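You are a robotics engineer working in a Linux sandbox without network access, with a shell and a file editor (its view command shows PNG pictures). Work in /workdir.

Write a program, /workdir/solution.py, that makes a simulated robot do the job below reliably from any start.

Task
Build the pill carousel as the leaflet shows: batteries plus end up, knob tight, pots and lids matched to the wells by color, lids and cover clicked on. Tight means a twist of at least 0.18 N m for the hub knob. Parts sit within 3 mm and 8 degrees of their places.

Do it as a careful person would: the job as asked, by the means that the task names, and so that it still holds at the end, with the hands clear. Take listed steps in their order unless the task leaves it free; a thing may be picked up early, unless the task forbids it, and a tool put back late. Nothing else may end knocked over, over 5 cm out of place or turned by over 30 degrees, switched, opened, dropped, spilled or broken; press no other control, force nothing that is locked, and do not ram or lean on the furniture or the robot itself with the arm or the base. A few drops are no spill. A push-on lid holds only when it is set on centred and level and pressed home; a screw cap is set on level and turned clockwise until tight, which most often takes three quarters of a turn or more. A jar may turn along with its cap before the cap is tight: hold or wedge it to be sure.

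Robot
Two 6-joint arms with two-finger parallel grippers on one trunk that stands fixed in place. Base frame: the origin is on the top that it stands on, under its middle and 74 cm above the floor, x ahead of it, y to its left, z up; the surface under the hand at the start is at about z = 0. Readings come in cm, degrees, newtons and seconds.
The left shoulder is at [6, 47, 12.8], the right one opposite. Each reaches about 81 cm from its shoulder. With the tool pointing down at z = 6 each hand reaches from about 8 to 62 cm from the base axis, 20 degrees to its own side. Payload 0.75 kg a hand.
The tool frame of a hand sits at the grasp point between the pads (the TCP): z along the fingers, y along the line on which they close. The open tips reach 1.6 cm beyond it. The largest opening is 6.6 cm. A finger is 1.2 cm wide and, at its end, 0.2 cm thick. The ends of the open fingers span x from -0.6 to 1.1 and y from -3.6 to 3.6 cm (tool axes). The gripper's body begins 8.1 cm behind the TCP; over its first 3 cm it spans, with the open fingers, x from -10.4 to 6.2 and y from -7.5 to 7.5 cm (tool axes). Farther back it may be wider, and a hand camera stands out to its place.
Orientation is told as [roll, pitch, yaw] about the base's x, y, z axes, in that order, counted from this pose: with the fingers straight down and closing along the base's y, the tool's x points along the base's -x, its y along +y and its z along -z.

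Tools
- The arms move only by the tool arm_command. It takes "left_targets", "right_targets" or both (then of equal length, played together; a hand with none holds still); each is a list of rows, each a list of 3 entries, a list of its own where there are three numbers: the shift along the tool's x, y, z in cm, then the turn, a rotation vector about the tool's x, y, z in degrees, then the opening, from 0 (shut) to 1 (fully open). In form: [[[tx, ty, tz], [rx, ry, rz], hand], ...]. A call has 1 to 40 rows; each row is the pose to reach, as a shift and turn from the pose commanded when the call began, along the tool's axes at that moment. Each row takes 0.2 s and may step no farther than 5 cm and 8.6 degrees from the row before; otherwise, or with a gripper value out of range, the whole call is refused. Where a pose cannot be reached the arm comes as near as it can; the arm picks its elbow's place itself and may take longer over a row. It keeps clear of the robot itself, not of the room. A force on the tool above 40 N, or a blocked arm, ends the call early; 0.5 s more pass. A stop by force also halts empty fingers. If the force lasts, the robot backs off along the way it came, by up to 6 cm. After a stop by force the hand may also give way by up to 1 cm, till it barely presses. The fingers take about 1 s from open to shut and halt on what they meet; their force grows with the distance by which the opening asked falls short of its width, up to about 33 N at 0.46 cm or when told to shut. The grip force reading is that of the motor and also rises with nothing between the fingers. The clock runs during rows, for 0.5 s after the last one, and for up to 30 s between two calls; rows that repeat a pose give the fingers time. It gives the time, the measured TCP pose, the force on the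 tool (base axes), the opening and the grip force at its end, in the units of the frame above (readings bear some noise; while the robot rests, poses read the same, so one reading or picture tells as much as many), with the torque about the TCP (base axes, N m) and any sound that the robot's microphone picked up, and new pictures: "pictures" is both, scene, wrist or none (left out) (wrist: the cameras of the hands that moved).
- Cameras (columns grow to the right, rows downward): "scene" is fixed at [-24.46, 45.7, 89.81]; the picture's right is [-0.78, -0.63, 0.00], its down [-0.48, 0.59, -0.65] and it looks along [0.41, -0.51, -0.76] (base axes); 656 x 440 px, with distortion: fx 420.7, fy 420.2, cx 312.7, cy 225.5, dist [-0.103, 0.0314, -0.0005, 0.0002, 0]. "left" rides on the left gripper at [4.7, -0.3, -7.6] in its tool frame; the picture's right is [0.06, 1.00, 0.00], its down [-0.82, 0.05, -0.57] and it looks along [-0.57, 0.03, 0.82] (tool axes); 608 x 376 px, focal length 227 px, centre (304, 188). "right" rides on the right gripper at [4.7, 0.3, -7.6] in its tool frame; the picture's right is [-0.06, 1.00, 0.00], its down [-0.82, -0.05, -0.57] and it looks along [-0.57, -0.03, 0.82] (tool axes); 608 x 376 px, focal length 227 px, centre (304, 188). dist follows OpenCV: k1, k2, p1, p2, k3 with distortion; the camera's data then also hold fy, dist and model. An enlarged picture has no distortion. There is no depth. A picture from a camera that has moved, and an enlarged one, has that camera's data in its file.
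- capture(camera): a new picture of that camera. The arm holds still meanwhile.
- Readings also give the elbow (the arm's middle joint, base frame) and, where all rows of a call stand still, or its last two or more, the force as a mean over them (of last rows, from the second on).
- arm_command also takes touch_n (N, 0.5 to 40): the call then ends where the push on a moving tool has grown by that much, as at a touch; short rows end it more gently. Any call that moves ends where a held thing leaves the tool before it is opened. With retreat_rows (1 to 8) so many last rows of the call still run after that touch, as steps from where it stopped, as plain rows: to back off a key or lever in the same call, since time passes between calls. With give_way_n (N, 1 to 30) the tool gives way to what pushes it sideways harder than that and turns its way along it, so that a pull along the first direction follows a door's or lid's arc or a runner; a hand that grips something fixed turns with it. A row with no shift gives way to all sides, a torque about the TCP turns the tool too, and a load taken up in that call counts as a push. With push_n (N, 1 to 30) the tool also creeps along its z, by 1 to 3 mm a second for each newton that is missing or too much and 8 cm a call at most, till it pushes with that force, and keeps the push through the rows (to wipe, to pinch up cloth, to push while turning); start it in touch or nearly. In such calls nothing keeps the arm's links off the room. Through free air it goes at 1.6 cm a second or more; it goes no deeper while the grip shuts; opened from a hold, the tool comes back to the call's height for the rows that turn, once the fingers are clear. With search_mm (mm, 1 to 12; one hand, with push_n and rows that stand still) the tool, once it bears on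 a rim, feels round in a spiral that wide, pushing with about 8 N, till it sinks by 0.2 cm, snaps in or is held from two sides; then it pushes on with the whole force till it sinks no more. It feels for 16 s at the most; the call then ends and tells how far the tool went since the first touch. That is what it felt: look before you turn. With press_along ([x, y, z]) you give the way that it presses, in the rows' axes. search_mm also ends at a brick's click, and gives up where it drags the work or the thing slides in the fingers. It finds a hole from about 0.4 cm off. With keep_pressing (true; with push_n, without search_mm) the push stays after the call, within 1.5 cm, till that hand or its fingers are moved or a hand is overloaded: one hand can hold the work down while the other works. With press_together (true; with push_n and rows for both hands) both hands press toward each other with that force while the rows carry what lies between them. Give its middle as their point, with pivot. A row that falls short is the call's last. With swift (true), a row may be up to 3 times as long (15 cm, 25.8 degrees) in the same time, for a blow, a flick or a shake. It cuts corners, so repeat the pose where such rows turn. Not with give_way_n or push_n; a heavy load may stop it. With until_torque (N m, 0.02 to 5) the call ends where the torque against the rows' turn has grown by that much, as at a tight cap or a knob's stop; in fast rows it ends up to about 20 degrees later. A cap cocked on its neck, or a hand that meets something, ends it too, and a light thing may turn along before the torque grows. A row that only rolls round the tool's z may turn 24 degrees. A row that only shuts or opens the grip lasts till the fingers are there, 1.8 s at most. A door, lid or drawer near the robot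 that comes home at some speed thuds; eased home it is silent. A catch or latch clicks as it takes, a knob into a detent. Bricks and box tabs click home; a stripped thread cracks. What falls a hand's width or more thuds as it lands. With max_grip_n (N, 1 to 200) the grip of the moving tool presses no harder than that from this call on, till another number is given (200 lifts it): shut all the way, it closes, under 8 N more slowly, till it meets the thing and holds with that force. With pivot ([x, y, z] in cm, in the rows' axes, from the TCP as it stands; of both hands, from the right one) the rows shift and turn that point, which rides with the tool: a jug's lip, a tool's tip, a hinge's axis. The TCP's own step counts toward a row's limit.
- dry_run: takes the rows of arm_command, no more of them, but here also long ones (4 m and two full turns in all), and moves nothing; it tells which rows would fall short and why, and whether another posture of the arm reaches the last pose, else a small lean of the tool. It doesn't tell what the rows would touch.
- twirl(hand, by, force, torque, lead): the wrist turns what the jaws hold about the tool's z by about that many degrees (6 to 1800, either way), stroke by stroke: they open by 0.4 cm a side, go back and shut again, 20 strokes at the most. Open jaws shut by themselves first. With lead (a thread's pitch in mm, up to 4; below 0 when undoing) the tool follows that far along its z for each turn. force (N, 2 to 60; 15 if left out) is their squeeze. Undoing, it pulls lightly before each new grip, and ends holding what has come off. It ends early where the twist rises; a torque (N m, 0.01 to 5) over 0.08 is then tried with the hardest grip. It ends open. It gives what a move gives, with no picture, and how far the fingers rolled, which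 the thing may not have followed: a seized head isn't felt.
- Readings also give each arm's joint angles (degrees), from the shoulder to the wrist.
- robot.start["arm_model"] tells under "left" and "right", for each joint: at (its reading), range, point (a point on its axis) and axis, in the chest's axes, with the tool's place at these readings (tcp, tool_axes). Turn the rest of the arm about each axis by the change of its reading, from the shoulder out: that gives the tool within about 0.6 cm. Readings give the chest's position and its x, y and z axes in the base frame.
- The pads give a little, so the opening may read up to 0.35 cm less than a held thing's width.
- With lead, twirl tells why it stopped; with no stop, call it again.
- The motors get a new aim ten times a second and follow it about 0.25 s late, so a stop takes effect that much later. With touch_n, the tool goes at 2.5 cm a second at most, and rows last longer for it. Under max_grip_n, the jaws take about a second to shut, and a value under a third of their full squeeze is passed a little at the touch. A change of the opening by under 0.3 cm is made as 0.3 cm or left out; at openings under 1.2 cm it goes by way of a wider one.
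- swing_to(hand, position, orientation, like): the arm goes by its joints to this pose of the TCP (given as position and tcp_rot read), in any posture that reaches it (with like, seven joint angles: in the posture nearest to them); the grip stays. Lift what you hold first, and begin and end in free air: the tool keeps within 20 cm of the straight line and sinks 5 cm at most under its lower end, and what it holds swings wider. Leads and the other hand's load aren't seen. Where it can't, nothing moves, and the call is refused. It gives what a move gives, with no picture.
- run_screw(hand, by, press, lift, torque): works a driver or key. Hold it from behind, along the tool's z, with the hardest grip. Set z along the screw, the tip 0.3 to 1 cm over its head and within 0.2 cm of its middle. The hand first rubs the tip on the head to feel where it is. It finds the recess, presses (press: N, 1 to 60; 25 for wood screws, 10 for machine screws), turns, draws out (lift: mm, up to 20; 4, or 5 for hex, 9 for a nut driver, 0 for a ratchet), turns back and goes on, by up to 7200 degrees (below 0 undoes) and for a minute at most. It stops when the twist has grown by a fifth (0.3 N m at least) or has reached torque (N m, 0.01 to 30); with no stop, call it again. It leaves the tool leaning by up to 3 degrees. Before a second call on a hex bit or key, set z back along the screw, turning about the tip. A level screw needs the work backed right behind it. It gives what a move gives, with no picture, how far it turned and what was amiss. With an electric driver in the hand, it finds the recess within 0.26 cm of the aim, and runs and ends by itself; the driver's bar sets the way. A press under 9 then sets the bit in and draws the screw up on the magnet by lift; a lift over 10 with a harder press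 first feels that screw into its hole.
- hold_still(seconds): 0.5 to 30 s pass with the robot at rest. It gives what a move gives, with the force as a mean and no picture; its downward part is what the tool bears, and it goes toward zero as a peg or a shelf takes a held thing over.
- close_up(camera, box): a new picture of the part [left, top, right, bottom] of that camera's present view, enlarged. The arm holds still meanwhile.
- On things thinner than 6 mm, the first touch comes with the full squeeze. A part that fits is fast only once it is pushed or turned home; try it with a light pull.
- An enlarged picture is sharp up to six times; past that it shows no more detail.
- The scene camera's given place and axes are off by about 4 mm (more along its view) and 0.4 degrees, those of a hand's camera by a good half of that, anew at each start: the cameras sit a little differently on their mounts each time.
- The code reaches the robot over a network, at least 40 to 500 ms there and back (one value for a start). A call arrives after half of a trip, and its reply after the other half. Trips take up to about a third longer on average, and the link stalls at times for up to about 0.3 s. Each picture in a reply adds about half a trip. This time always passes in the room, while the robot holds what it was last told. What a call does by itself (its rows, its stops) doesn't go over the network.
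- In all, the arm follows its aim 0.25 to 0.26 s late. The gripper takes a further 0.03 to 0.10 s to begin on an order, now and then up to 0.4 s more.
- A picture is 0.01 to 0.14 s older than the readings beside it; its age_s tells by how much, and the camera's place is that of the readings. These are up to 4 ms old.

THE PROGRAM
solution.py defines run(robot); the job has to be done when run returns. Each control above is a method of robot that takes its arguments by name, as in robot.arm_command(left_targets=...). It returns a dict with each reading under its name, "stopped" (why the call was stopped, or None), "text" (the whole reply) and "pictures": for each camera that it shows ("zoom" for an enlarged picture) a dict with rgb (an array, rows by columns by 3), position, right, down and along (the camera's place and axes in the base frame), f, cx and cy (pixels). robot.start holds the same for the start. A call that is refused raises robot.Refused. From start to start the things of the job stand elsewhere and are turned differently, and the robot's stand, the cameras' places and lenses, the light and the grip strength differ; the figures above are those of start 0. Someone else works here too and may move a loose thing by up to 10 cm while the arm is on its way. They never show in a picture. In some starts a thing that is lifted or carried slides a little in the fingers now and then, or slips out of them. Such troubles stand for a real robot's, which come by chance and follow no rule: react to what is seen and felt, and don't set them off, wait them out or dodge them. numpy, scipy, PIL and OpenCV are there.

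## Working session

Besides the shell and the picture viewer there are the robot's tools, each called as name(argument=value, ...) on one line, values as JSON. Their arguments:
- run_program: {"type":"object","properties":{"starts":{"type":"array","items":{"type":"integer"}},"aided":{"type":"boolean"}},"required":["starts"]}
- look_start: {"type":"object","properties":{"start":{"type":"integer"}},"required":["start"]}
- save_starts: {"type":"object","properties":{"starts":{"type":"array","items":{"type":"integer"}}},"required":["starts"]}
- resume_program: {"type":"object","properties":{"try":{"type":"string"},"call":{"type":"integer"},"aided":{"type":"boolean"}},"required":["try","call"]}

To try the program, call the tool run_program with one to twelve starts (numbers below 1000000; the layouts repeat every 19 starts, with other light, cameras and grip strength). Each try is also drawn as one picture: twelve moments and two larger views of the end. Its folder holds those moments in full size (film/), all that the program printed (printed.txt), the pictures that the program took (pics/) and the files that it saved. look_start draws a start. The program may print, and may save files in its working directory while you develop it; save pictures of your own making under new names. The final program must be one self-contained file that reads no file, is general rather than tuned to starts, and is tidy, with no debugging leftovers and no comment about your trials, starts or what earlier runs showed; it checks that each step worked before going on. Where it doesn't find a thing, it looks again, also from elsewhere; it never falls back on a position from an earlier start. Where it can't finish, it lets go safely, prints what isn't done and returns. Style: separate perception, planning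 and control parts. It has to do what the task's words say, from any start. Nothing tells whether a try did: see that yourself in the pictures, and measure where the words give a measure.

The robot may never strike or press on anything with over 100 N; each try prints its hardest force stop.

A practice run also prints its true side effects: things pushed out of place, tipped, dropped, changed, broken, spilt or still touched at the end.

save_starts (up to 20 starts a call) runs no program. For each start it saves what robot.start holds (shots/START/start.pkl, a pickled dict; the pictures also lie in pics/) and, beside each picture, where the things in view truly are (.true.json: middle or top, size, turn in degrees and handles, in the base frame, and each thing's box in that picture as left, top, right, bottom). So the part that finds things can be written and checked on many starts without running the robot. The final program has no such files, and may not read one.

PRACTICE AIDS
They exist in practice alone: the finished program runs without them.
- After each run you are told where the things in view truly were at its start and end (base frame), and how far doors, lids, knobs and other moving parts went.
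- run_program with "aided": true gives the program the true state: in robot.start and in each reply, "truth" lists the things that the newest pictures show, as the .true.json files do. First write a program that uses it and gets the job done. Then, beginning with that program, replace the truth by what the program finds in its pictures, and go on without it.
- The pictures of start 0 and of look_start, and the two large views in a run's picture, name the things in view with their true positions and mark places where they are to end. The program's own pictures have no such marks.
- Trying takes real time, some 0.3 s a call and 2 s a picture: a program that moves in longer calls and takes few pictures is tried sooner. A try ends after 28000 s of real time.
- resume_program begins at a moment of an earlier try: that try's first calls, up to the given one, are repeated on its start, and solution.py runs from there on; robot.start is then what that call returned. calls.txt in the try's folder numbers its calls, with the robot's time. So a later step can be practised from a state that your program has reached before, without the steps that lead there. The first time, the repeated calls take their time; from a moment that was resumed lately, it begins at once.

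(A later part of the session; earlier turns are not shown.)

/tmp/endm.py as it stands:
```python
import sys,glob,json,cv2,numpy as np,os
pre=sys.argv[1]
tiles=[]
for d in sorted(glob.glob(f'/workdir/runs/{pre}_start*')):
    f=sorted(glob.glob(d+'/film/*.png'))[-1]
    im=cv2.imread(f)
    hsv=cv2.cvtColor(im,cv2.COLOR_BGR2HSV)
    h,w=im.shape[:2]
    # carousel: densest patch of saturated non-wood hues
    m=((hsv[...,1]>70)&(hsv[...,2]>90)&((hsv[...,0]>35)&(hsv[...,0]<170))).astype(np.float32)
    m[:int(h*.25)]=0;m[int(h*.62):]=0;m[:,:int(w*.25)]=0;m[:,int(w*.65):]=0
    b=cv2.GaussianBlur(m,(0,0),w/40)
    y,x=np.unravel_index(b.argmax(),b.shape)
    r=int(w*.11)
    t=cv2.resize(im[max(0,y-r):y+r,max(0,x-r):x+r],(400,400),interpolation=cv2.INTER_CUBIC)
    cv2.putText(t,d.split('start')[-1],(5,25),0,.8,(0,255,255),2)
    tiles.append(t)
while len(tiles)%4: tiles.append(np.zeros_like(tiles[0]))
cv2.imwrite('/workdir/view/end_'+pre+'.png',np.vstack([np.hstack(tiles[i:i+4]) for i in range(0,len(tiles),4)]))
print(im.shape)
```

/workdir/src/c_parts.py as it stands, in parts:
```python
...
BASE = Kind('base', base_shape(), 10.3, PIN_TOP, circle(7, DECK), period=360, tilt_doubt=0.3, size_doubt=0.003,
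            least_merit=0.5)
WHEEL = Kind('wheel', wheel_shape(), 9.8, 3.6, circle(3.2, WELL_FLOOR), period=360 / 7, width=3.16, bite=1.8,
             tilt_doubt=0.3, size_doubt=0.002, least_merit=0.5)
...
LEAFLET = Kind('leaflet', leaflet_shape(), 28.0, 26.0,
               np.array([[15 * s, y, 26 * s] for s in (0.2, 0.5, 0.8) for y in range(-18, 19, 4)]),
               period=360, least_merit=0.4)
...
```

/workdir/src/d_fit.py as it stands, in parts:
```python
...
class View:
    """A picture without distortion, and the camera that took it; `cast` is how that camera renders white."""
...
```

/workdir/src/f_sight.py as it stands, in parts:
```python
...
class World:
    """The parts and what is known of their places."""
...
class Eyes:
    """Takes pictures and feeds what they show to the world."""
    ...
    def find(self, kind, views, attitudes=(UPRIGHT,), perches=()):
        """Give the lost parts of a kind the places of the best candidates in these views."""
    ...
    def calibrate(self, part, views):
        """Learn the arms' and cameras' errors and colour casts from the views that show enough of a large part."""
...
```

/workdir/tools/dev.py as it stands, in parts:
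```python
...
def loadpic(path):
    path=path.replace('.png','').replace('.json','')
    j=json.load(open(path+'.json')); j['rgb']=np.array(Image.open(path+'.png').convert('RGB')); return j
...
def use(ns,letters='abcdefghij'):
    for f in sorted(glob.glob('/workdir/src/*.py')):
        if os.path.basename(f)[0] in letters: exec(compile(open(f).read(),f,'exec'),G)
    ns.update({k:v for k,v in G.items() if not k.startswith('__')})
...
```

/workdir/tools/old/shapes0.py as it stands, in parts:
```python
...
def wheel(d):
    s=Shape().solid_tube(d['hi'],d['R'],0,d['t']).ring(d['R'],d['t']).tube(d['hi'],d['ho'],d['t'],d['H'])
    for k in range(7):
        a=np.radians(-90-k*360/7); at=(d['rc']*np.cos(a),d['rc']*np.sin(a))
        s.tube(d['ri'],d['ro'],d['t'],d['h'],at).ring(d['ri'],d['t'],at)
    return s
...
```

```bash
cd /workdir/tools; python /tmp/endm.py 054; cat /tmp/m.py; cat dev.py; ls ../runs/054_start327/pics | head -70; sed -n '/^def aim_at/,$p;/    def aim_at/,$p' ../src/f_sight.py; sed -n 1,57p ../src/f_sight.py
```

```text
(400, 640, 3)
import cv2,glob,numpy as np,os,sys
def strip(run,a,b):
    fs=sorted(glob.glob(f'/workdir/runs/{run}/pics/*zoom.png'))[a:b]
    t=[]
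    for k,f in enumerate(fs):
        im=cv2.resize(cv2.imread(f),(228,141),interpolation=cv2.INTER_AREA); cv2.putText(im,run[-3:]+':'+str(a+k),(3,14),0,.45,(0,255,255),1); t.append(im)
    while len(t)%8: t.append(np.zeros_like(t[0]))
    return np.vstack([np.hstack(t[i:i+8]) for i in range(0,len(t),8)])
args=sys.argv[1:]
cv2.imwrite('/workdir/view/a.png',np.vstack([strip(args[i],int(args[i+1]),int(args[i+2])) for i in range(0,len(args),3)]))
import sys, json, glob, pickle, os, time
import numpy as np, cv2
from PIL import Image
np.set_printoptions(precision=2,suppress=True,linewidth=170)
def loadpic(path):
    path=path.replace('.png','').replace('.json','')
    j=json.load(open(path+'.json')); j['rgb']=np.array(Image.open(path+'.png').convert('RGB')); return j
import types
_m=types.ModuleType('src'); sys.modules['src']=_m; G=_m.__dict__
G['note']=lambda *a:None
def use(ns,letters='abcdefghij'):
    for f in sorted(glob.glob('/workdir/src/*.py')):
        if os.path.basename(f)[0] in letters: exec(compile(open(f).read(),f,'exec'),G)
    ns.update({k:v for k,v in G.items() if not k.startswith('__')})
def draw(view,items,sc=2,others=(),r=12):
    im=cv2.resize(view.rgb,None,fx=sc,fy=sc,interpolation=cv2.INTER_CUBIC)
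    cols=[(0,255,0),(255,0,255),(0,255,255),(255,255,0),(255,0,0)]
    for k,(shape,frame) in enumerate(items):
        _,px,_=G['visible_edges'](view,shape,frame,others)
        for u,v in px: cv2.circle(im,(int((u*sc-.5)*16),int((v*sc-.5)*16)),r,cols[k%5],-1,cv2.LINE_AA,4)
    return im
def label(im,t,y=14,x=3):
    im=np.ascontiguousarray(im); cv2.putText(im,t,(int(x),int(y)),0,.45,(0,0,0),3); cv2.putText(im,t,(int(x),int(y)),0,.45,(255,255,0),1); return im
def mont(ims,cols,out='/workdir/view/a.png'):
    h=max(i.shape[0] for i in ims); w=max(i.shape[1] for i in ims); rows=-(-len(ims)//cols)
    M=np.zeros((rows*h,cols*w,3),np.uint8)
    for k,i in enumerate(ims): M[k//cols*h:k//cols*h+i.shape[0],k%cols*w:k%cols*w+i.shape[1]]=i
    Image.fromarray(M).save(out)
def getviews(run):
    """views of a run; v.call is the call number"""
    L=pickle.load(open(run+'/log.pkl','rb')); files=sorted((f for f in glob.glob(run+'/pics/*.png') if not os.path.basename(f).startswith('000')),key=lambda f:int(os.path.basename(f).split('_')[0])); out=[]; last=L[0][2]
    files=files[len(files)-sum(len(r.get('pictures',())) for _,_,r in L[1:]):]
    for n,(name,k,r) in enumerate(L[1:],1):
        if 'left_position' in r: last=r
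        for cam in r.get('pictures',()):
            f=files.pop(0); h=k.get('camera',cam)
            v=G['View'](loadpic(f),h); v.name=f.split('/')[-1][:-4]; v.source=h; v.call=n
            if h!='scene':
                v.gap=last[h+'_finger_gap']; v.blockers=[(G['fingers_shape'](v.gap),v.camera@G['inverse'](G['MOUNTS'][h]))]
            out.append(v)
    return out
def plot(curves,w=420,h=260,title=''):
    im=np.full((h,w,3),255,np.uint8); xs=np.concatenate([np.asarray(c[0],float) for c in curves]); ys=np.concatenate([np.asarray(c[1],float) for c in curves])
    x0,x1,y0,y1=xs.min(),xs.max()+1e-6,ys.min(),ys.max()+1e-6; cols=[(200,0,0),(0,130,0),(0,0,220),(200,120,0),(150,0,180),(0,150,150)]
    P=lambda x,y:(int(35+(x-x0)/(x1-x0)*(w-45)),int(h-20-(y-y0)/(y1-y0)*(h-40)))
    if y0<0<y1: cv2.line(im,P(x0,0),P(x1,0),(190,190,190))
    for k,c in enumerate(curves):
        pts=[P(x,y) for x,y in zip(c[0],c[1])]
        for p in pts: cv2.circle(im,p,2,cols[k%6],-1)
        if len(c)<3: cv2.polylines(im,[np.array(pts)],False,cols[k%6],1,cv2.LINE_AA)
    for t,p in ((f'{y1:.2f}',(0,22)),(f'{y0:.2f}',(0,h-20)),(f'{x0:.1f}',(30,h-4)),(f'{x1:.1f}',(w-45,h-4)),(title,(100,12))): cv2.putText(im,t,p,0,.4,(0,0,0),1)
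    return im
def calibrated(run):
    """views with the cameras and the world of the checkpoint that follows each"""
    V=getviews('/workdir/runs/'+run); cks=sorted((int(f.split('_')[-1][:-4]),f) for f in glob.glob(f'/workdir/runs/{run}/ck_*.pkl'))
    first=open(f'/workdir/runs/{run}/notes.txt').readline(); off=int(first.split()[4]) if first.startswith('[0 p0 0s] CHECKPOINT') else 0
    for v in V:
        f=next((f for n,f in cks if n>=v.call+off),cks[-1][1]); v.world=loadworld(f)
        v.camera=v.world.belief.camera(v.source,v.read_camera)
        if v.source!='scene': v.tool=v.camera@G['inverse'](v.world.belief.mount(v.source)); v.blockers=[(G['fingers_shape'](v.gap),v.tool)]
    return V
def loadworld(f):
    state=pickle.load(open(f,'rb')); world=G['World']()
    world.belief.mean, world.belief.spread = state['mean'], state['spread']
    world.belief.slots = {k if isinstance(k, str) else world.parts[k]: v for k, v in state['slots'].items()}
    for part, values in zip(world.parts, state['parts']):
        vars(part).update(values); part.carrier = None if values.get('carrier') is None else world.parts[values['carrier']]
    return world
000_left.json
000_left.png
000_right.json
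000_right.png
000_scene.json
000_scene.png
006_zoom.json
006_zoom.png
010_zoom.json
010_zoom.png
012_zoom.json
012_zoom.png
014_zoom.json
014_zoom.png
017_zoom.json
017_zoom.png
019_zoom.json
019_zoom.png
021_zoom.json
021_zoom.png
023_zoom.json
023_zoom.png
026_zoom.json
026_zoom.png
028_zoom.json
028_zoom.png
029_zoom.json
029_zoom.png
031_zoom.json
031_zoom.png
034_zoom.json
034_zoom.png
036_zoom.json
036_zoom.png
038_zoom.json
038_zoom.png
041_zoom.json
041_zoom.png
043_zoom.json
043_zoom.png
045_zoom.json
045_zoom.png
047_zoom.json
047_zoom.png
050_zoom.json
050_zoom.png
053_zoom.json
053_zoom.png
055_zoom.json
055_zoom.png
058_zoom.json
058_zoom.png
060_zoom.json
060_zoom.png
063_zoom.json
063_zoom.png
065_zoom.json
065_zoom.png
068_zoom.json
068_zoom.png
070_zoom.json
070_zoom.png
073_zoom.json
073_zoom.png
075_zoom.json
075_zoom.png
078_zoom.json
078_zoom.png
080_zoom.json
080_zoom.png
    def aim_at(self, source, points, tool=None):
        """An enlarged picture that holds these points; a hand's camera needs its tool's pose."""
        lens = self.lenses[source]
        if source in SIDES:
            lens.camera = tool @ self.belief.mount(source)
        size = np.array([lens.width, lens.height], float)
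        pixels = np.clip(lens.project(points), 0, size)
        extent = size * np.clip((np.ptp(pixels, axis=0) / size).max(), 0.25, 1)
        corner = np.clip((pixels.min(0) + pixels.max(0) - extent) / 2, 0, size - extent)
        return self.take(source, [*corner, *(corner + extent)])

    def around(self, part, frame):
        return self.world.solids(frame[:3, 3], part.kind.radius + 5, [part])

    def observe(self, view, part, radius, slack=RESTING, yaws=(0,)):
        """Look for a resting part near its believed place and take in what shows; tells whether it is there."""
        frame = self.world.pose_of(part)
        others = self.around(part, frame)
        fit = match(self.correct(view), part.kind.shape, [spun(frame, yaw) for yaw in yaws], radius, slack, others)
        likely = (fit.support > 0.42 and fit.count > 25
                  and discord(part, [skin_tint(view, part.kind, fit.pose, others)]) < 1.5)
        surprise = self.belief.see(view, part, fit) if likely else math.inf
        note('   observe', part, view.source, 'sup', fit.support, fit.count, 'miss', fit.pose[:3, 3] - frame[:3, 3], turn_vector(fit.pose[:3, :3] @ frame[:3, :3].T), 'sur', surprise, 'now', self.belief.state(part), 'tint', skin_tint(view, part.kind, fit.pose, others))  #dev
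        return surprise < GATE

    def missing(self, view, parts):
        """Those of the resting parts that ought to show plainly in a view and don't."""
        for part in parts:
            frame = self.world.pose_of(part)
            others = self.around(part, frame)
            large = part.kind.radius > 15 * view.pixel_size(frame[:3, 3])
            if large and share_in_sight(view, part.kind.shape, frame, others) > 0.8:
                fit = match(view, part.kind.shape, [frame], 1.0, RESTING, others)
                note('   audit', part, fit.support, fit.count)  #dev
                if fit.support < 0.35:
                    yield part

    def rate(self, view, kind, frame, scale, slack):
        """A fit that is begun from a rough match, and its merit."""
        others = self.world.solids(frame[:3, 3], kind.radius + 5)
        fit = polish(view, kind.shape, frame, scale, slack, others)
        fit.tint = skin_tint(view, kind, fit.pose, others)
        merit = fit.support * min(1.0, 0.3 + share_in_sight(view, kind.shape, fit.pose, others)) if fit.count else 0
        if merit > 0.35: note('   cand', kind.name, view.source, 'merit', merit, fit.support, fit.count, fit.pose[:3, 3], yaw_of(fit.pose), 'tilt', tilt_of(fit.pose), fit.tint, looks_like(kind, fit.tint), slack is RESTING)  #dev
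        return merit * looks_like(kind, fit.tint), fit

    def on_table(self, view, kind, attitudes):
        """Candidates for a kind of part on the free table: merit, view, fit and resting pose."""
        world, small = self.world, min(kind.radius, 2.4)
        for attitude in attitudes:
            for frame, scale in comb(view, kind, attitude, lambda points: world.room_at(points) > small - 0.8,
                                     len(world.lost(kind)) + 2):
                merit, fit = self.rate(view, kind, frame, scale, (2, 2, 6, 1, 1, 0.6))
                yield merit, view, fit, frame

    def perched(self, view, kind, perches):
        """The same for a part that has fallen on or against others."""
        def is_filled(frame):
            return frame is not None and looks_like(kind, tint(view, carry(frame, kind.skin * [0.35, 0.35, 1])))

        for perch in perches:
            for frame, scale in comb(view, kind, perch, lambda points: self.world.room_at(points) < kind.radius, 12):
                if is_filled(frame):
                    frame = self.world.settled(kind, polish(view, kind.shape, frame, scale, ADRIFT).pose, view.eye)
                if is_filled(frame):
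                    merit, fit = self.rate(view, kind, frame, 1, RESTING)
                    yield merit - 0.04, view, fit, frame

    def find(self, kind, views, attitudes=(UPRIGHT,), perches=()):
        """Give the lost parts of a kind the places of the best candidates in these views."""
        lost, found, chosen, apart = self.world.lost(kind), [], [], 1.6 * max(kind.radius, 2)
        for view in map(self.correct, views):
            if sum(merit > kind.least_merit + 0.15 for merit, *_ in chosen) < len(lost):
                found += [*self.on_table(view, kind, attitudes), *self.perched(view, kind, perches)]
                found = sorted((one for one in found if one[0] > kind.least_merit), key=lambda one: -one[0])
                chosen = [one for k, one in enumerate(found)
                          if all(distance(one[3], better[3]) > apart for better in found[:k])]
        costs = np.zeros((len(chosen), len(lost)))
        for row, (merit, _, _, frame) in enumerate(chosen):
            tints = [fit.tint for _, _, fit, other in found if distance(frame, other) < apart]
            costs[row] = [discord(part, tints) - 2 * merit for part in lost]
        for row, column in zip(*linear_sum_assignment(np.minimum(costs, 0))):
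            if costs[row, column] < 0:
                self.adopt(lost[column], *chosen[row][1:])

    def adopt(self, part, view, fit, frame):
        """Begin to track a part from a fit and the resting pose that goes with it."""
        if part.kind is WHEEL:
            fit.pose = self.match_wells(view, fit.pose)
        if part.kind is BATTERY and is_lying(frame):
            fit.pose, frame = self.match_ends(view, fit.pose, frame)
        if part.kind.period or is_lying(frame):
            frame = spun(frame, yaw_of(fit.pose) - yaw_of(frame))
        self.belief.place(part, frame, max(2.0, part.kind.radius / 5))
        part.state = 'loose'
        self.belief.see(view, part, fit)
        note('found', part, self.belief.state(part), 'sup', fit.support, fit.tint)  #dev

    def match_wells(self, view, frame):
        """The wheel's pose, turned by whole wells so that their colours agree."""
        rims = [carry(frame, circle(2.14, WELL_RIM, WELLS[colour])) for colour in COLOURS]
        seen = [tint(view, rim[view.shows(rim)]) for rim in rims]
        costs = [sum(colour_cost(seen[(i + k) % 7], colour) for i, colour in enumerate(COLOURS)) for k in range(7)]
        shift = np.argmin(costs)
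        return frame @ standing(0, 0, 0, -shift * 360 / 7)

    @staticmethod
    def match_ends(view, *frames):
        """These poses of a lying battery, turned end for end if its green end shows where the silver one should."""
        ends = [carry(frames[0], [[0, 0, z] for z in np.linspace(low, low + 1, 8)]) for low in (0.5, 3.5)]
        redness = [np.median(view.sample(view.lab, view.project(end + 0.8 * UP))[:, 1]) for end in ends]
        note('   ends', redness)  #dev
        flip = pose(turn([180, 0, 0]), [0, 0, BATTERY.height]) if redness[0] > redness[1] else UPRIGHT
        return [frame @ flip for frame in frames]

    def calibrate(self, part, views):
        """Learn the arms' and cameras' errors and colour casts from the views that show enough of a large part."""
        for view in views:
            share = share_in_sight(self.correct(view), part.kind.shape, self.world.pose_of(part))
            if share > 0.35 and self.observe(view, part, 3.0, VAGUE, (-4, 0, 4)):
                skin = visible_skin(self.correct(view), part.kind, self.world.pose_of(part))
                if len(skin) > 8:
                    white = np.median(view.sample(view.rgb, view.project(skin)), axis=0) / GREYS[part.kind]
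                    self.whites[view.source].append(white / white.mean())
                    note('   white', view.source, part, white / white.mean())  #dev

    def measure_hold(self, view, margin):
        """Take in how the held part sits between the fingers; tells whether it shows there."""
        hold, tool = self.world.hold, self.tool_of(self.correct(view))
        view.blockers.pop()
        frame, pads = view.camera @ hold.gripped, carry(tool, [0, 0, TIP - 0.5])
        strays = [pose(None, pads - drop * UP) @ pose(turn(swing * tool[:3, 1])) @ shifted(frame, -pads)
                  for swing in (-30, -20, -10, 0, 10, 20, 30) for drop in (0, 0.8)]
        shape, others = hold.part.kind.shape, self.around(hold.part, frame)
        fit, firm = verify(view, shape, frame, others, strays, margin)
        if fit.support < 0.45:
            best = max((match(view, shape, [stray], 1.0, VAGUE, others) for stray in strays),
                       key=lambda candidate: candidate.support)
            if best.support > fit.support + 0.2:
                fit, firm = best, False
        note('   in hand', hold.part, 'sup', fit.support, fit.count, 'firm' if firm else 'SLID', 'pos', (inverse(tool) @ fit.pose)[:3, 3], 'moved', tool[:3, :3].T @ (fit.pose[:3, 3] - frame[:3, 3]), tool[:3, :3].T @ turn_vector(fit.pose[:3, :3] @ frame[:3, :3].T), 'tint', skin_tint(view, hold.part.kind, fit.pose))  #dev
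        if fit.support < 0.36:
            return False
        hold.seen = inverse(view.camera) @ fit.pose
        if not firm or np.linalg.norm(fit.pose[:3, 3] - frame[:3, 3]) > 0.35:
            hold.gripped = hold.seen
        return True

    def measure_seated(self, view, part):
        """The pose of a part that has just been let go, or None if it doesn't show where it was left."""
        frame = self.world.pose_of(part)
        strays = [shifted(frame, lift * UP) for lift in (0, 0.7, 1.4, 2.1)]
        fit, firm = verify(self.correct(view), part.kind.shape, frame, self.around(part, frame), strays)
        note('   seated', part, 'sup', fit.support, fit.count, firm, fit.pose[:3, 3] - frame[:3, 3], tilt_of(fit.pose))  #dev
        if fit.support < 0.42:
            return None
        if firm and self.belief.see(view, part, fit) < GATE:
            return self.world.pose_of(part)
        return fit.pose


# ======================================================================================
# Perception: finding the parts, telling their colours and keeping track of them.
# ======================================================================================

HUES = {'red': (1, 4), 'orange': (23, 5), 'yellow': (48, 6), 'green': (128, 20), 'blue': (221, 9), 'purple': (267, 13),
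        'pink': (334, 11)}
GREYS = {BASE: (0.94, 1.0, 1.09), WHEEL: (1.0, 1.0, 1.0)}


def colour_cost(seen, colour):
    hue, spread = HUES[colour]
    return 2.0 if seen is None else min(abs(wrap(seen[0] - hue)) / spread, 4.0)


def discord(part, tints):
    """How much more these tints speak for another colour than for the part's."""
    tints = [seen for seen in tints if seen is not None]
    if not part.colour or not tints:
        return 0.0
    costs = {colour: np.mean([colour_cost(seen, colour) for seen in tints]) for colour in COLOURS}
    return costs[part.colour] - min(costs.values())


def looks_like(kind, seen):
    """Whether a tint could be that of this kind of part."""
    if seen is None:
        return False
    hue, saturation, brightness = seen
    if kind in (POT, LID):
        return saturation > 0.15 and min(colour_cost(seen, colour) for colour in COLOURS) < 3
    if kind is BUSHING:
        return 20 < hue < 60 and saturation > 0.52
    if kind in (BASE, KNOB):
        return brightness < 0.6 and saturation * brightness < 0.17
    return saturation < 0.35 and (kind is BATTERY or brightness > 0.25)


def is_home(kind, offset):
    """Whether a part with this pose relative to its seat counts as being in it, or as ready to be clicked on."""
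    if kind in (COVER, LID):
        return np.linalg.norm(offset[:2, 3]) < 0.45 and abs(offset[2, 3]) < 1.0 and tilt_of(offset) < 14
    turned = kind is WHEEL and abs(yaw_of(offset)) > 5
    down = abs(offset[2, 3]) < 0.3 + 0.8 / kind.radius
    return np.linalg.norm(offset[:2, 3]) < 0.28 and down and tilt_of(offset) < 6 and not turned


@dataclass
class Hold:
    """A part between a hand's fingers, with its pose in the hand camera's axes as gripped and as last seen."""
    hand: str
    part: Part
    gripped: np.ndarray
    seen: np.ndarray
```

View /workdir/view/end_054.png

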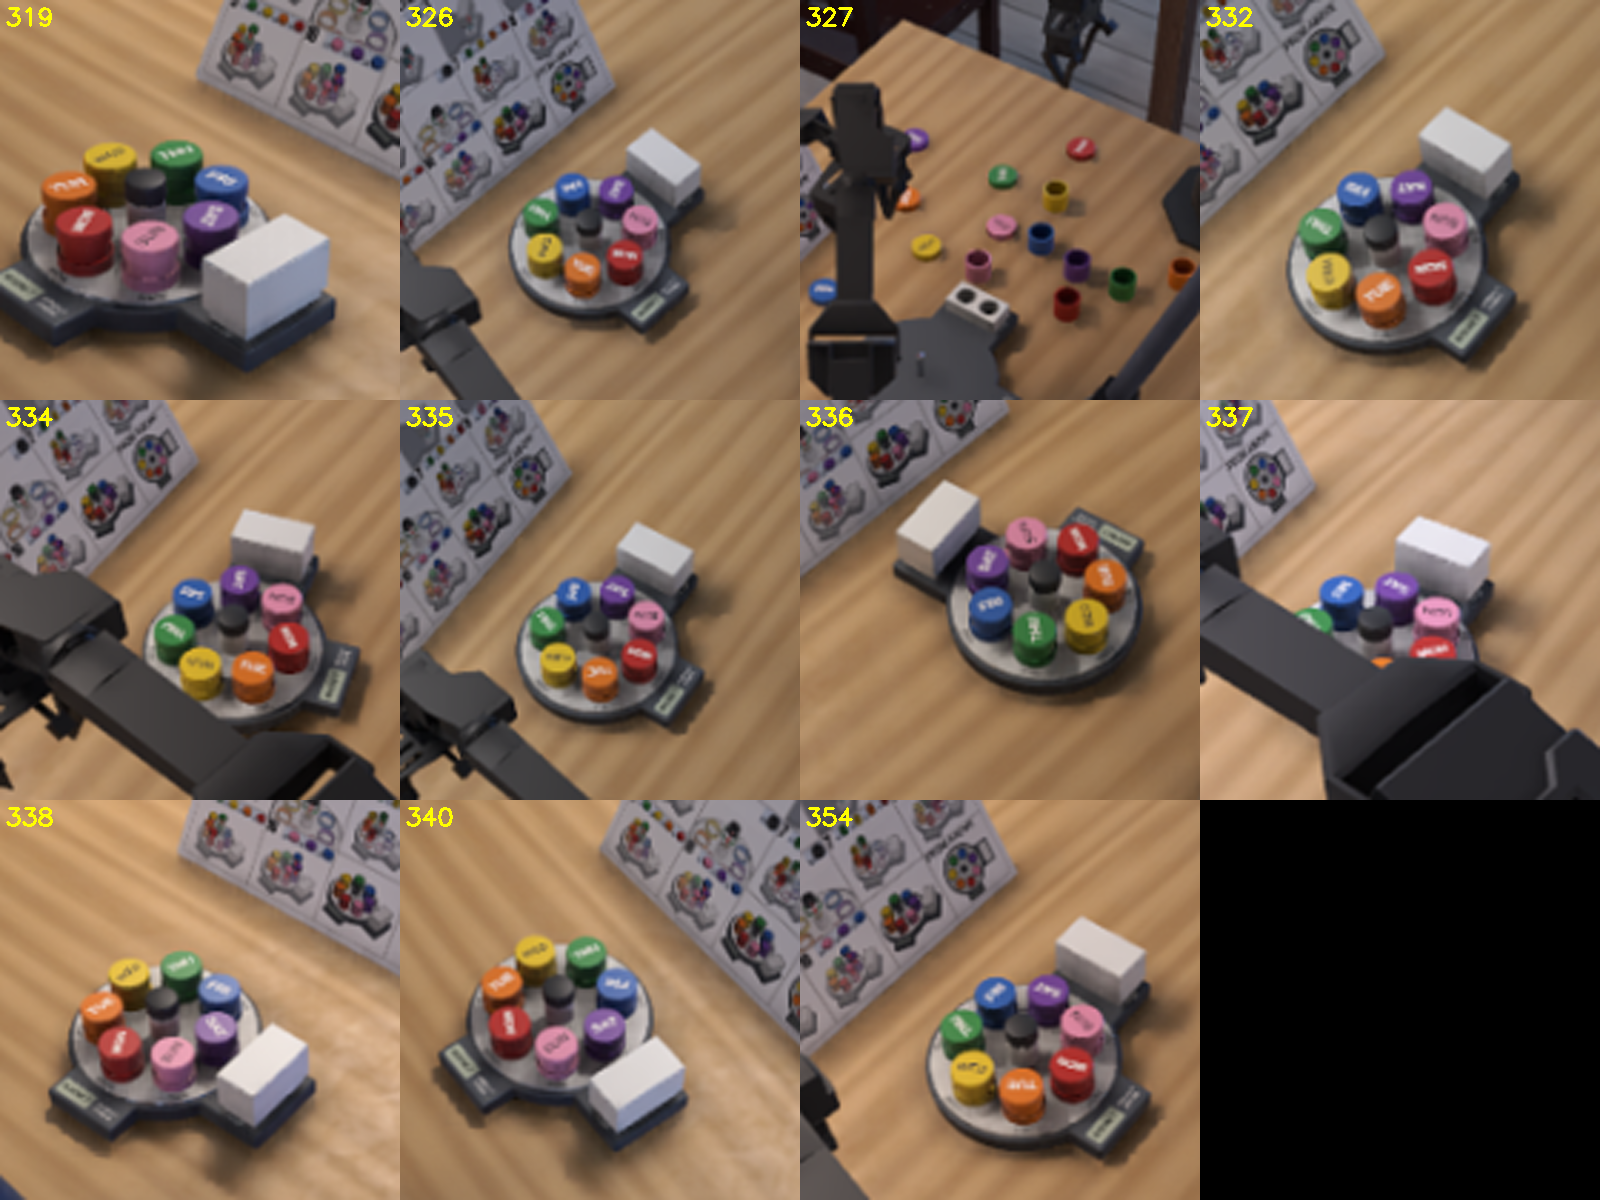

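```bash
cd /workdir; sed -n '/^def visible_edges/,$p' src/d_fit.py
```

```text
def visible_edges(view, shape, frame, others=(), spacing=4.0):
    """The shape's edge points that the view shows, their pixels and the edges' normals in the picture."""
    eye = carry(inverse(frame), view.eye)
    local, along = shape.edges(eye, max(spacing * view.pixel_size(frame[:3, 3]), 0.05))
    keep = ~shape.hides(local, eye)
    keep[keep] = view.shows(carry(frame, local[keep]), others)
    local, along = local[keep], along[keep]
    pixels = view.project(carry(frame, local))
    tangents = unit(view.project(carry(frame, local + 0.01 * along)) - pixels + 1e-12)
    return local, pixels, np.c_[-tangents[:, 1], tangents[:, 0]]


def edge_candidates(view, pixels, normals, reach):
    """Along each normal: where edges of that direction lie and how much each one counts."""
    steps = np.arange(-reach - 1, reach + 1.01, 0.5)
    line = pixels[:, None] + steps[None, :, None] * normals[:, None]
    aside = np.c_[normals[:, 1], -normals[:, 0]][:, None]
    left, middle, right = (view.sample(view.smooth, line + k * aside) for k in (-1.2, 0, 1.2))
    profile = (left + middle + right) / 3
    across = np.linalg.norm(profile[:, 2:] - profile[:, :-2], axis=2)
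    along = np.linalg.norm(right - left, axis=2)[:, 1:-1] / 2.4
    before, peak, after = across[:, :-2], across[:, 1:-1], across[:, 2:]
    is_edge = (peak > before) & (peak >= after) & (peak > 1.0) & (along[:, 1:-1] < 0.5 * peak + 0.3)
    offsets = steps[2:-2] + 0.25 * (before - after) / np.minimum(before - 2 * peak + after, -1e-6)
    return np.where(is_edge, offsets, 0), is_edge * peak ** 2 / (peak ** 2 + 6)


def refine(view, shape, frame, slack, others=(), reach=5.0, prior=None):
    """Pull the shape's edges onto the picture's.

    `slack` holds the standard deviations (three turns, three shifts, base axes) of the pose about `prior`.
    """
    prior = frame if prior is None else prior
    stiffness = np.diag(1 / np.square(slack))
    support, count, information = 0.0, 0, np.zeros((6, 6))
    grain = max(1.0, 0.025 / view.pixel_size(frame[:3, 3]))
    for width in grain * np.geomspace(reach / 2, 0.6, 6):
        local, pixels, normals = visible_edges(view, shape, frame, others)
        count = len(local)
        if count < 10:
            return Fit(frame)
        offsets, weights = edge_candidates(view, pixels, normals, math.ceil(3 * width))
        for _ in range(3):
            points = carry(frame, local)
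            now = view.project(points)
            misses = offsets - ((now - pixels) * normals).sum(1)[:, None]
            likely = weights * np.exp(-0.5 * (misses / width) ** 2)
            total = likely.sum(1)
            miss = (likely * misses).sum(1) / np.maximum(total, 1e-9)
            trust = weights.max(1) * total / (total + 0.15)
            pull = np.stack([((view.project(points + 1e-3 * axis) - now) * normals).sum(1) / 1e-3
                             for axis in np.eye(3)], 1)
            jacobian = np.c_[np.radians(np.cross(points - frame[:3, 3], pull)), pull]
            information = jacobian.T @ (jacobian * trust[:, None]) / (1 + width) ** 2
            strain = np.r_[turn_vector(frame[:3, :3] @ prior[:3, :3].T), frame[:3, 3] - prior[:3, 3]]
            step = np.linalg.solve(information + stiffness,
                                   jacobian.T @ (trust * miss) / (1 + width) ** 2 - stiffness @ strain)
            frame = pose(turn(step[:3]) @ frame[:3, :3], frame[:3, 3] + step[3:])
        support = float((weights * np.exp(-0.5 * (misses / (0.9 * grain)) ** 2)).max(1).mean())
    return Fit(frame, support, count, information)


def sweep(view, shape, frame, radius, others=(), keep=3):
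    """The best matches of the shape within `radius` cm of its pose, across the line of sight."""
    middle = frame[:3, 3]
    sight = unit(middle - view.eye)
    span = np.linalg.norm(middle - view.eye)
    pixel = view.pixel_size(middle)
    scale = int(np.clip(round(radius / pixel / 25), 1, 4))
    local, _, normals = visible_edges(view, shape, frame, others, 2.5 * scale)
    if len(local) < 10:
        return []
    chosen = np.linspace(0, len(local) - 1, min(len(local), 250)).astype(int)
    bins = np.round(np.arctan2(normals[chosen, 1], normals[chosen, 0]) * 8 / np.pi).astype(int) % 8
    side = unit(np.cross(view.camera[:3, 1], sight))
    steps = np.arange(-radius, radius + 1e-6, scale * pixel)
    grid = np.stack(np.meshgrid(steps, steps), -1).reshape(-1, 2)
    swings = turn(np.degrees(grid / span) @ np.array([side, np.cross(sight, side)]))
    rays = (carry(frame, local[chosen]) - view.eye).T.astype(np.float32)
    seen = (view.camera[:3, :3].T @ swings).astype(np.float32) @ rays
    scores = view.edge_strength(seen[:, 0], seen[:, 1], seen[:, 2], bins, scale).mean(1).reshape(len(steps), len(steps))
    peaks = np.flatnonzero(scores >= cv2.dilate(scores, np.ones((5, 5))))
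    best = peaks[np.argsort(-scores.flat[peaks])[:keep]]
    return [(scores.flat[k], pose(swings[k] @ frame[:3, :3], view.eye + swings[k] @ (middle - view.eye)), scale)
            for k in best]


def match(view, shape, frames, radius, slack, others=()):
    """The best fit of the shape within `radius` cm of any of these poses."""
    starts = sorted(((*start, frame) for frame in frames for start in sweep(view, shape, frame, radius, others)),
                    key=lambda start: -start[0])
    fits = [polish(view, shape, start, scale, slack, others, frame) for score, start, scale, frame in starts[:3]
            if score > 0.7 * starts[0][0]]
    return max(fits, key=lambda fit: fit.support, default=Fit(frames[0]))


def polish(view, shape, frame, scale, slack, others=(), prior=None):
    prior = frame if prior is None else prior
    rough = refine(view, shape, frame, slack, others, 2.5 * scale + 2, prior)
    return refine(view, shape, rough.pose, slack, others, 3.0, prior)


def verify(view, shape, frame, others=(), strays=(), margin=0.07):
    """A fit that keeps close to the pose unless a free one is better by the margin, and whether it did keep close.

    If neither is good, free ones are also begun from the stray poses; these must be better by twice the margin.
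    """
    firm = match(view, shape, [frame], 0.5, FIRM, others)
    free = polish(view, shape, firm.pose, 1, VAGUE, others)
    if len(strays) and max(firm.support, free.support) < 0.55:
        stray = match(view, shape, strays, 1.0, VAGUE, others)
        free = stray if stray.support > max(firm.support + 2 * margin, free.support) else free
    note('     verify firm', firm.support, 'free', free.support)  #dev
    return (free, False) if free.support > firm.support + margin else (firm, True)


def share_in_sight(view, shape, frame, others=()):
    """How much shows of those edges that face the camera."""
    eye = carry(inverse(frame), view.eye)
    local, _ = shape.edges(eye, 0.5)
    return float(view.shows(carry(frame, local[~shape.hides(local, eye)]), others).mean())


def comb(view, kind, attitude, is_free, keep):
    """The best matches of a resting part anywhere on the free table."""
    tile, period = max(8.0, 1.5 * kind.radius), 360 if is_tipped(attitude) else kind.period or 1
    found = []
    for x, y in itertools.product(np.arange(tile / 2, TABLE_DEPTH, tile),
                                  np.arange(tile / 2 - TABLE_SIDE, TABLE_SIDE, tile)):
        middle = np.array([x, y, attitude[2, 3]])
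        pixel = view.pixel_size(middle)
        if not 8 < kind.radius / pixel < view.width or not view.inside(view.project(middle), -0.7 * tile / pixel):
            continue
        scale = int(np.clip(kind.radius / pixel / 15, 2, 5))
        steps = np.arange(-tile / 2, tile / 2, scale * pixel)
        shifts = np.c_[np.stack(np.meshgrid(steps, steps), -1).reshape(-1, 2), np.zeros(len(steps) ** 2)]
        likely = is_free(middle + shifts) & view.has_edges(middle + shifts + UP * kind.height / 2, kind.radius / pixel)
        for yaw in np.arange(0, period, max(3.0, min(12.0, 60 * scale * pixel / kind.radius))) if likely.any() else ():
            frame = standing(x, y, 0, yaw) @ attitude
            if kind is LEAFLET and (abs(wrap(yaw)) > 45 or x < 30):
                continue
            scores = np.zeros((len(steps), len(steps)), np.float32)
            scores.flat[likely] = match_scores(view, kind.shape, frame, shifts[likely], scale)
            peaks = np.flatnonzero((scores >= cv2.dilate(scores, np.ones((7, 7)))) & (scores > 0.12))
            peaks = peaks[np.argsort(-scores.flat[peaks])[:3]]
            found += [(scores.flat[k], shifted(frame, shifts[k]), scale) for k in peaks]
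    best = []
    for _, frame, scale in sorted(found, key=lambda match: -match[0]):
        if len(best) < keep and all(distance(frame, other) > 1.5 or abs(wrap(yaw_of(frame) - yaw_of(other))) > 25
                                    for other, _ in best):
            best.append((frame, scale))
    return best


def match_scores(view, shape, frame, shifts, scale):
    """How well the picture's edges match the shape's, for each shift of its pose."""
    eye = carry(inverse(frame), view.eye)
    local, along = shape.edges(eye, 2.5 * scale * view.pixel_size(frame[:3, 3]))
    chosen = np.flatnonzero(~shape.hides(local, eye))
    chosen = chosen[::1 + len(chosen) // 100]
    if not len(chosen):
        return 0
    points = carry(frame, local[chosen])
    tangents = view.project(points + 0.01 * along[chosen] @ frame[:3, :3].T) - view.project(points)
    bins = np.round(np.arctan2(tangents[:, 0], -tangents[:, 1]) * 8 / np.pi).astype(int) % 8
    moves = (shifts @ view.camera[:3, :3]).astype(np.float32)
    seen = moves[:, None] + carry(inverse(view.camera), points).astype(np.float32)
    return view.edge_strength(seen[..., 0], seen[..., 1], seen[..., 2], bins, scale).mean(1)


def tint(view, points):
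    """Hue, saturation and brightness of the more colourful half of these points, or None if there are too few."""
    if len(points) < 4:
        return None
    rgb = (view.sample(view.rgb, view.project(points)) / (255 * view.cast)).astype(np.float32)
    saturation = np.ptp(rgb, axis=1) / (rgb.max(1) + 0.1)
    middle = np.median(rgb[saturation >= np.median(saturation)], axis=0)
    return cv2.cvtColor(middle[None, None], cv2.COLOR_RGB2HSV)[0, 0]


def visible_skin(view, kind, frame, others=()):
    """Points on what shows of a part, a little inside its outline."""
    skin = kind.skin[~kind.shape.hides(kind.skin, carry(inverse(frame), view.eye))]
    return carry(frame, skin[view.shows(carry(frame, skin), others)] * [0.8, 0.8, 1])


def skin_tint(view, kind, frame, others=()):
    return tint(view, visible_skin(view, kind, frame, others))
```

```bash
cd /workdir/tools; python /tmp/m.py 054_start327 0 32; cat > /tmp/t.py <<'E'
from dev import *
use(globals(),'abcdefg')
G['note']=lambda *a:print(*a)
fs=sorted(glob.glob('/workdir/runs/054_start327/pics/*zoom.png'))[:20]
src=['scene']+['left']*9+['scene']+['right']*9
class R: start={'pictures':{c:loadpic(f'/workdir/runs/054_start327/pics/000_{c}') for c in ('left','right','scene')}}
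class L: robot=R
w=World(); eyes=Eyes(L,w)
V=[View(loadpic(f),s,6.6) for f,s in zip(fs,src)]
scenes=[V[0],V[10]]; left=V[1:10]; right=V[11:20]
eyes.find(LEAFLET,scenes)
in_turn=[v for p in zip(left,right) for v in p]
eyes.find(BASE,in_turn)
eyes.calibrate(w.base,left+right+scenes)
print('whites',eyes.whites)
eyes.find(WHEEL,left[::-1]+right)
print(w.wheel.state)
E
time PYTHONPATH=.:$PYTHONPATH python /tmp/t.py | cut -c1-230
```

```text
   cand leaflet scene merit 0.7803498577461009 0.7803498577461009 192 [51.81  6.35  0.02] -0.31116377414076823 tilt 0.697481440725868 [334.29   0.18   0.31] True False
   cand leaflet scene merit 0.5128561663590274 0.5128561663590274 196 [51.93 16.45 -0.24] 1.9624625963057423 tilt 2.312321788772025 [16.55  0.25  0.46] True False
found leaflet [51.74  6.69 -0.13] sup 0.7803498577461009 [334.29   0.18   0.31]
   cand base left merit 0.5345369056631564 0.7842091462035939 194 [26.35  5.44  0.03] -89.50023350464267 tilt 1.5702441923882458 [291.43   0.05   0.28] True False
   cand base left merit 0.5346402188216273 0.7843607150156584 194 [26.34  5.45  0.03] -89.49255099741288 tilt 1.5934549509687939 [292.5    0.05   0.29] True False
   cand base left merit 0.5362958333006494 0.7867896362057221 191 [26.34  5.44  0.02] -89.4954057271116 tilt 1.6312297271722134 [300.     0.04   0.32] True False
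   cand base left merit 0.5318574408415443 0.7802781532304668 191 [26.35  5.44  0.01] -89.49106550727124 tilt 1.650528004424145 [280.     0.04   0.3 ] True False
   cand base left merit 0.5339146839967938 0.7832962963768411 191 [26.34  5.45  0.01] -89.48767957350563 tilt 1.6743883144780476 [292.5    0.05   0.31] True False
   cand base left merit 0.5369689039447493 0.7877770856213793 191 [26.37  5.44  0.01] -89.44848337327548 tilt 1.676167719734637 [285.     0.05   0.3 ] True False
   cand base left merit 0.5319420967288281 0.7804023503071973 191 [26.36  5.44  0.01] -89.45788035634895 tilt 1.6491674653172679 [310.     0.04   0.27] True False
found base [ 25.97   5.67 -89.82] sup 0.7877770856213793 [285.     0.05   0.3 ]
   observe base left sup 0.7856017598526881 193 miss [-0.02  0.    0.01] [ 0.07 -1.03  0.22] sur 0.6222607772215883 now [ 25.73   5.66 -89.72] tint [300.     0.06   0.28]
   white left base [1.09 0.98 0.94]
   observe base left sup 0.778536611527444 194 miss [0.   0.   0.01] [ 0.05 -0.68  0.14] sur 0.4226171829222438 now [ 25.64   5.66 -89.6 ] tint [220.09   0.14   0.28]
   white left base [1.09 0.98 0.94]
   observe base left sup 0.7837240695481476 194 miss [-0.    0.    0.01] [ 0.04 -0.56  0.12] sur 0.37238348763971274 now [ 25.59   5.66 -89.51] tint [216.17   0.14   0.31]
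   white left base [1.08 0.97 0.95]
   observe base left sup 0.7864283744061145 194 miss [-0.01  0.01 -0.  ] [ 0.05 -0.47  0.1 ] sur 0.33883266542386986 now [ 25.55   5.65 -89.42] tint [211.75   0.15   0.31]
   white left base [1.08 0.98 0.94]
   observe base left sup 0.7875692079497936 191 miss [-0.01 -0.   -0.01] [-0.05 -0.43  0.09] sur 0.3482179886310396 now [ 25.5    5.65 -89.42] tint [215.79   0.14   0.34]
   white left base [1.08 0.98 0.93]
   observe base left sup 0.7797794540189198 191 miss [-0.   -0.   -0.02] [-0.05 -0.36  0.07] sur 0.24260425381613085 now [ 25.47   5.66 -89.41] tint [212.37   0.15   0.32]
   white left base [1.08 0.98 0.94]
   observe base left sup 0.7824722707017591 191 miss [-0.01  0.   -0.02] [-0.01 -0.36  0.07] sur 0.2702395285415998 now [ 25.44   5.66 -89.39] tint [220.89   0.13   0.33]
   white left base [1.08 0.98 0.94]
   observe base left sup 0.7857743299931575 191 miss [ 0.02 -0.01 -0.02] [ 0.07 -0.33  0.09] sur 0.4558015762121843 now [ 25.43   5.66 -89.42] tint [216.32   0.14   0.32]
   white left base [1.08 0.98 0.94]
   observe base left sup 0.7720973810560038 189 miss [ 0.01 -0.   -0.01] [ 0.15 -0.25  0.08] sur 0.2771536719403141 now [ 25.42   5.65 -89.43] tint [217.11   0.13   0.29]
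   white left base [1.09 0.98 0.94]
   observe base scene sup 0.5357800341362802 263 miss [-0.91 -0.62 -1.13] [-0.48  0.47 -0.71] sur 1.0595294985000117 now [ 25.14   5.59 -89.88] tint [320.     0.06   0.28]
   white scene base [1.1  0.97 0.93]
   observe base scene sup 0.5345128294436278 263 miss [ 0.27 -0.46 -0.68] [-0.49  0.33 -0.13] sur 0.3598101337387987 now [ 25.15   5.59 -89.89] tint [215.45   0.14   0.31]
   white scene base [1.1  0.97 0.93]
whites {'left': [array([1.09, 0.98, 0.94]), array([1.09, 0.98, 0.94]), array([1.08, 0.97, 0.95]), array([1.08, 0.98, 0.94]), array([1.08, 0.98, 0.93]), array([1.08, 0.98, 0.94]), array([1.08, 0.98, 0.94]), array([1.08, 0.98, 0.94]
lost
real	1m3.418s
user	1m3.299s
sys	0m0.156s
```

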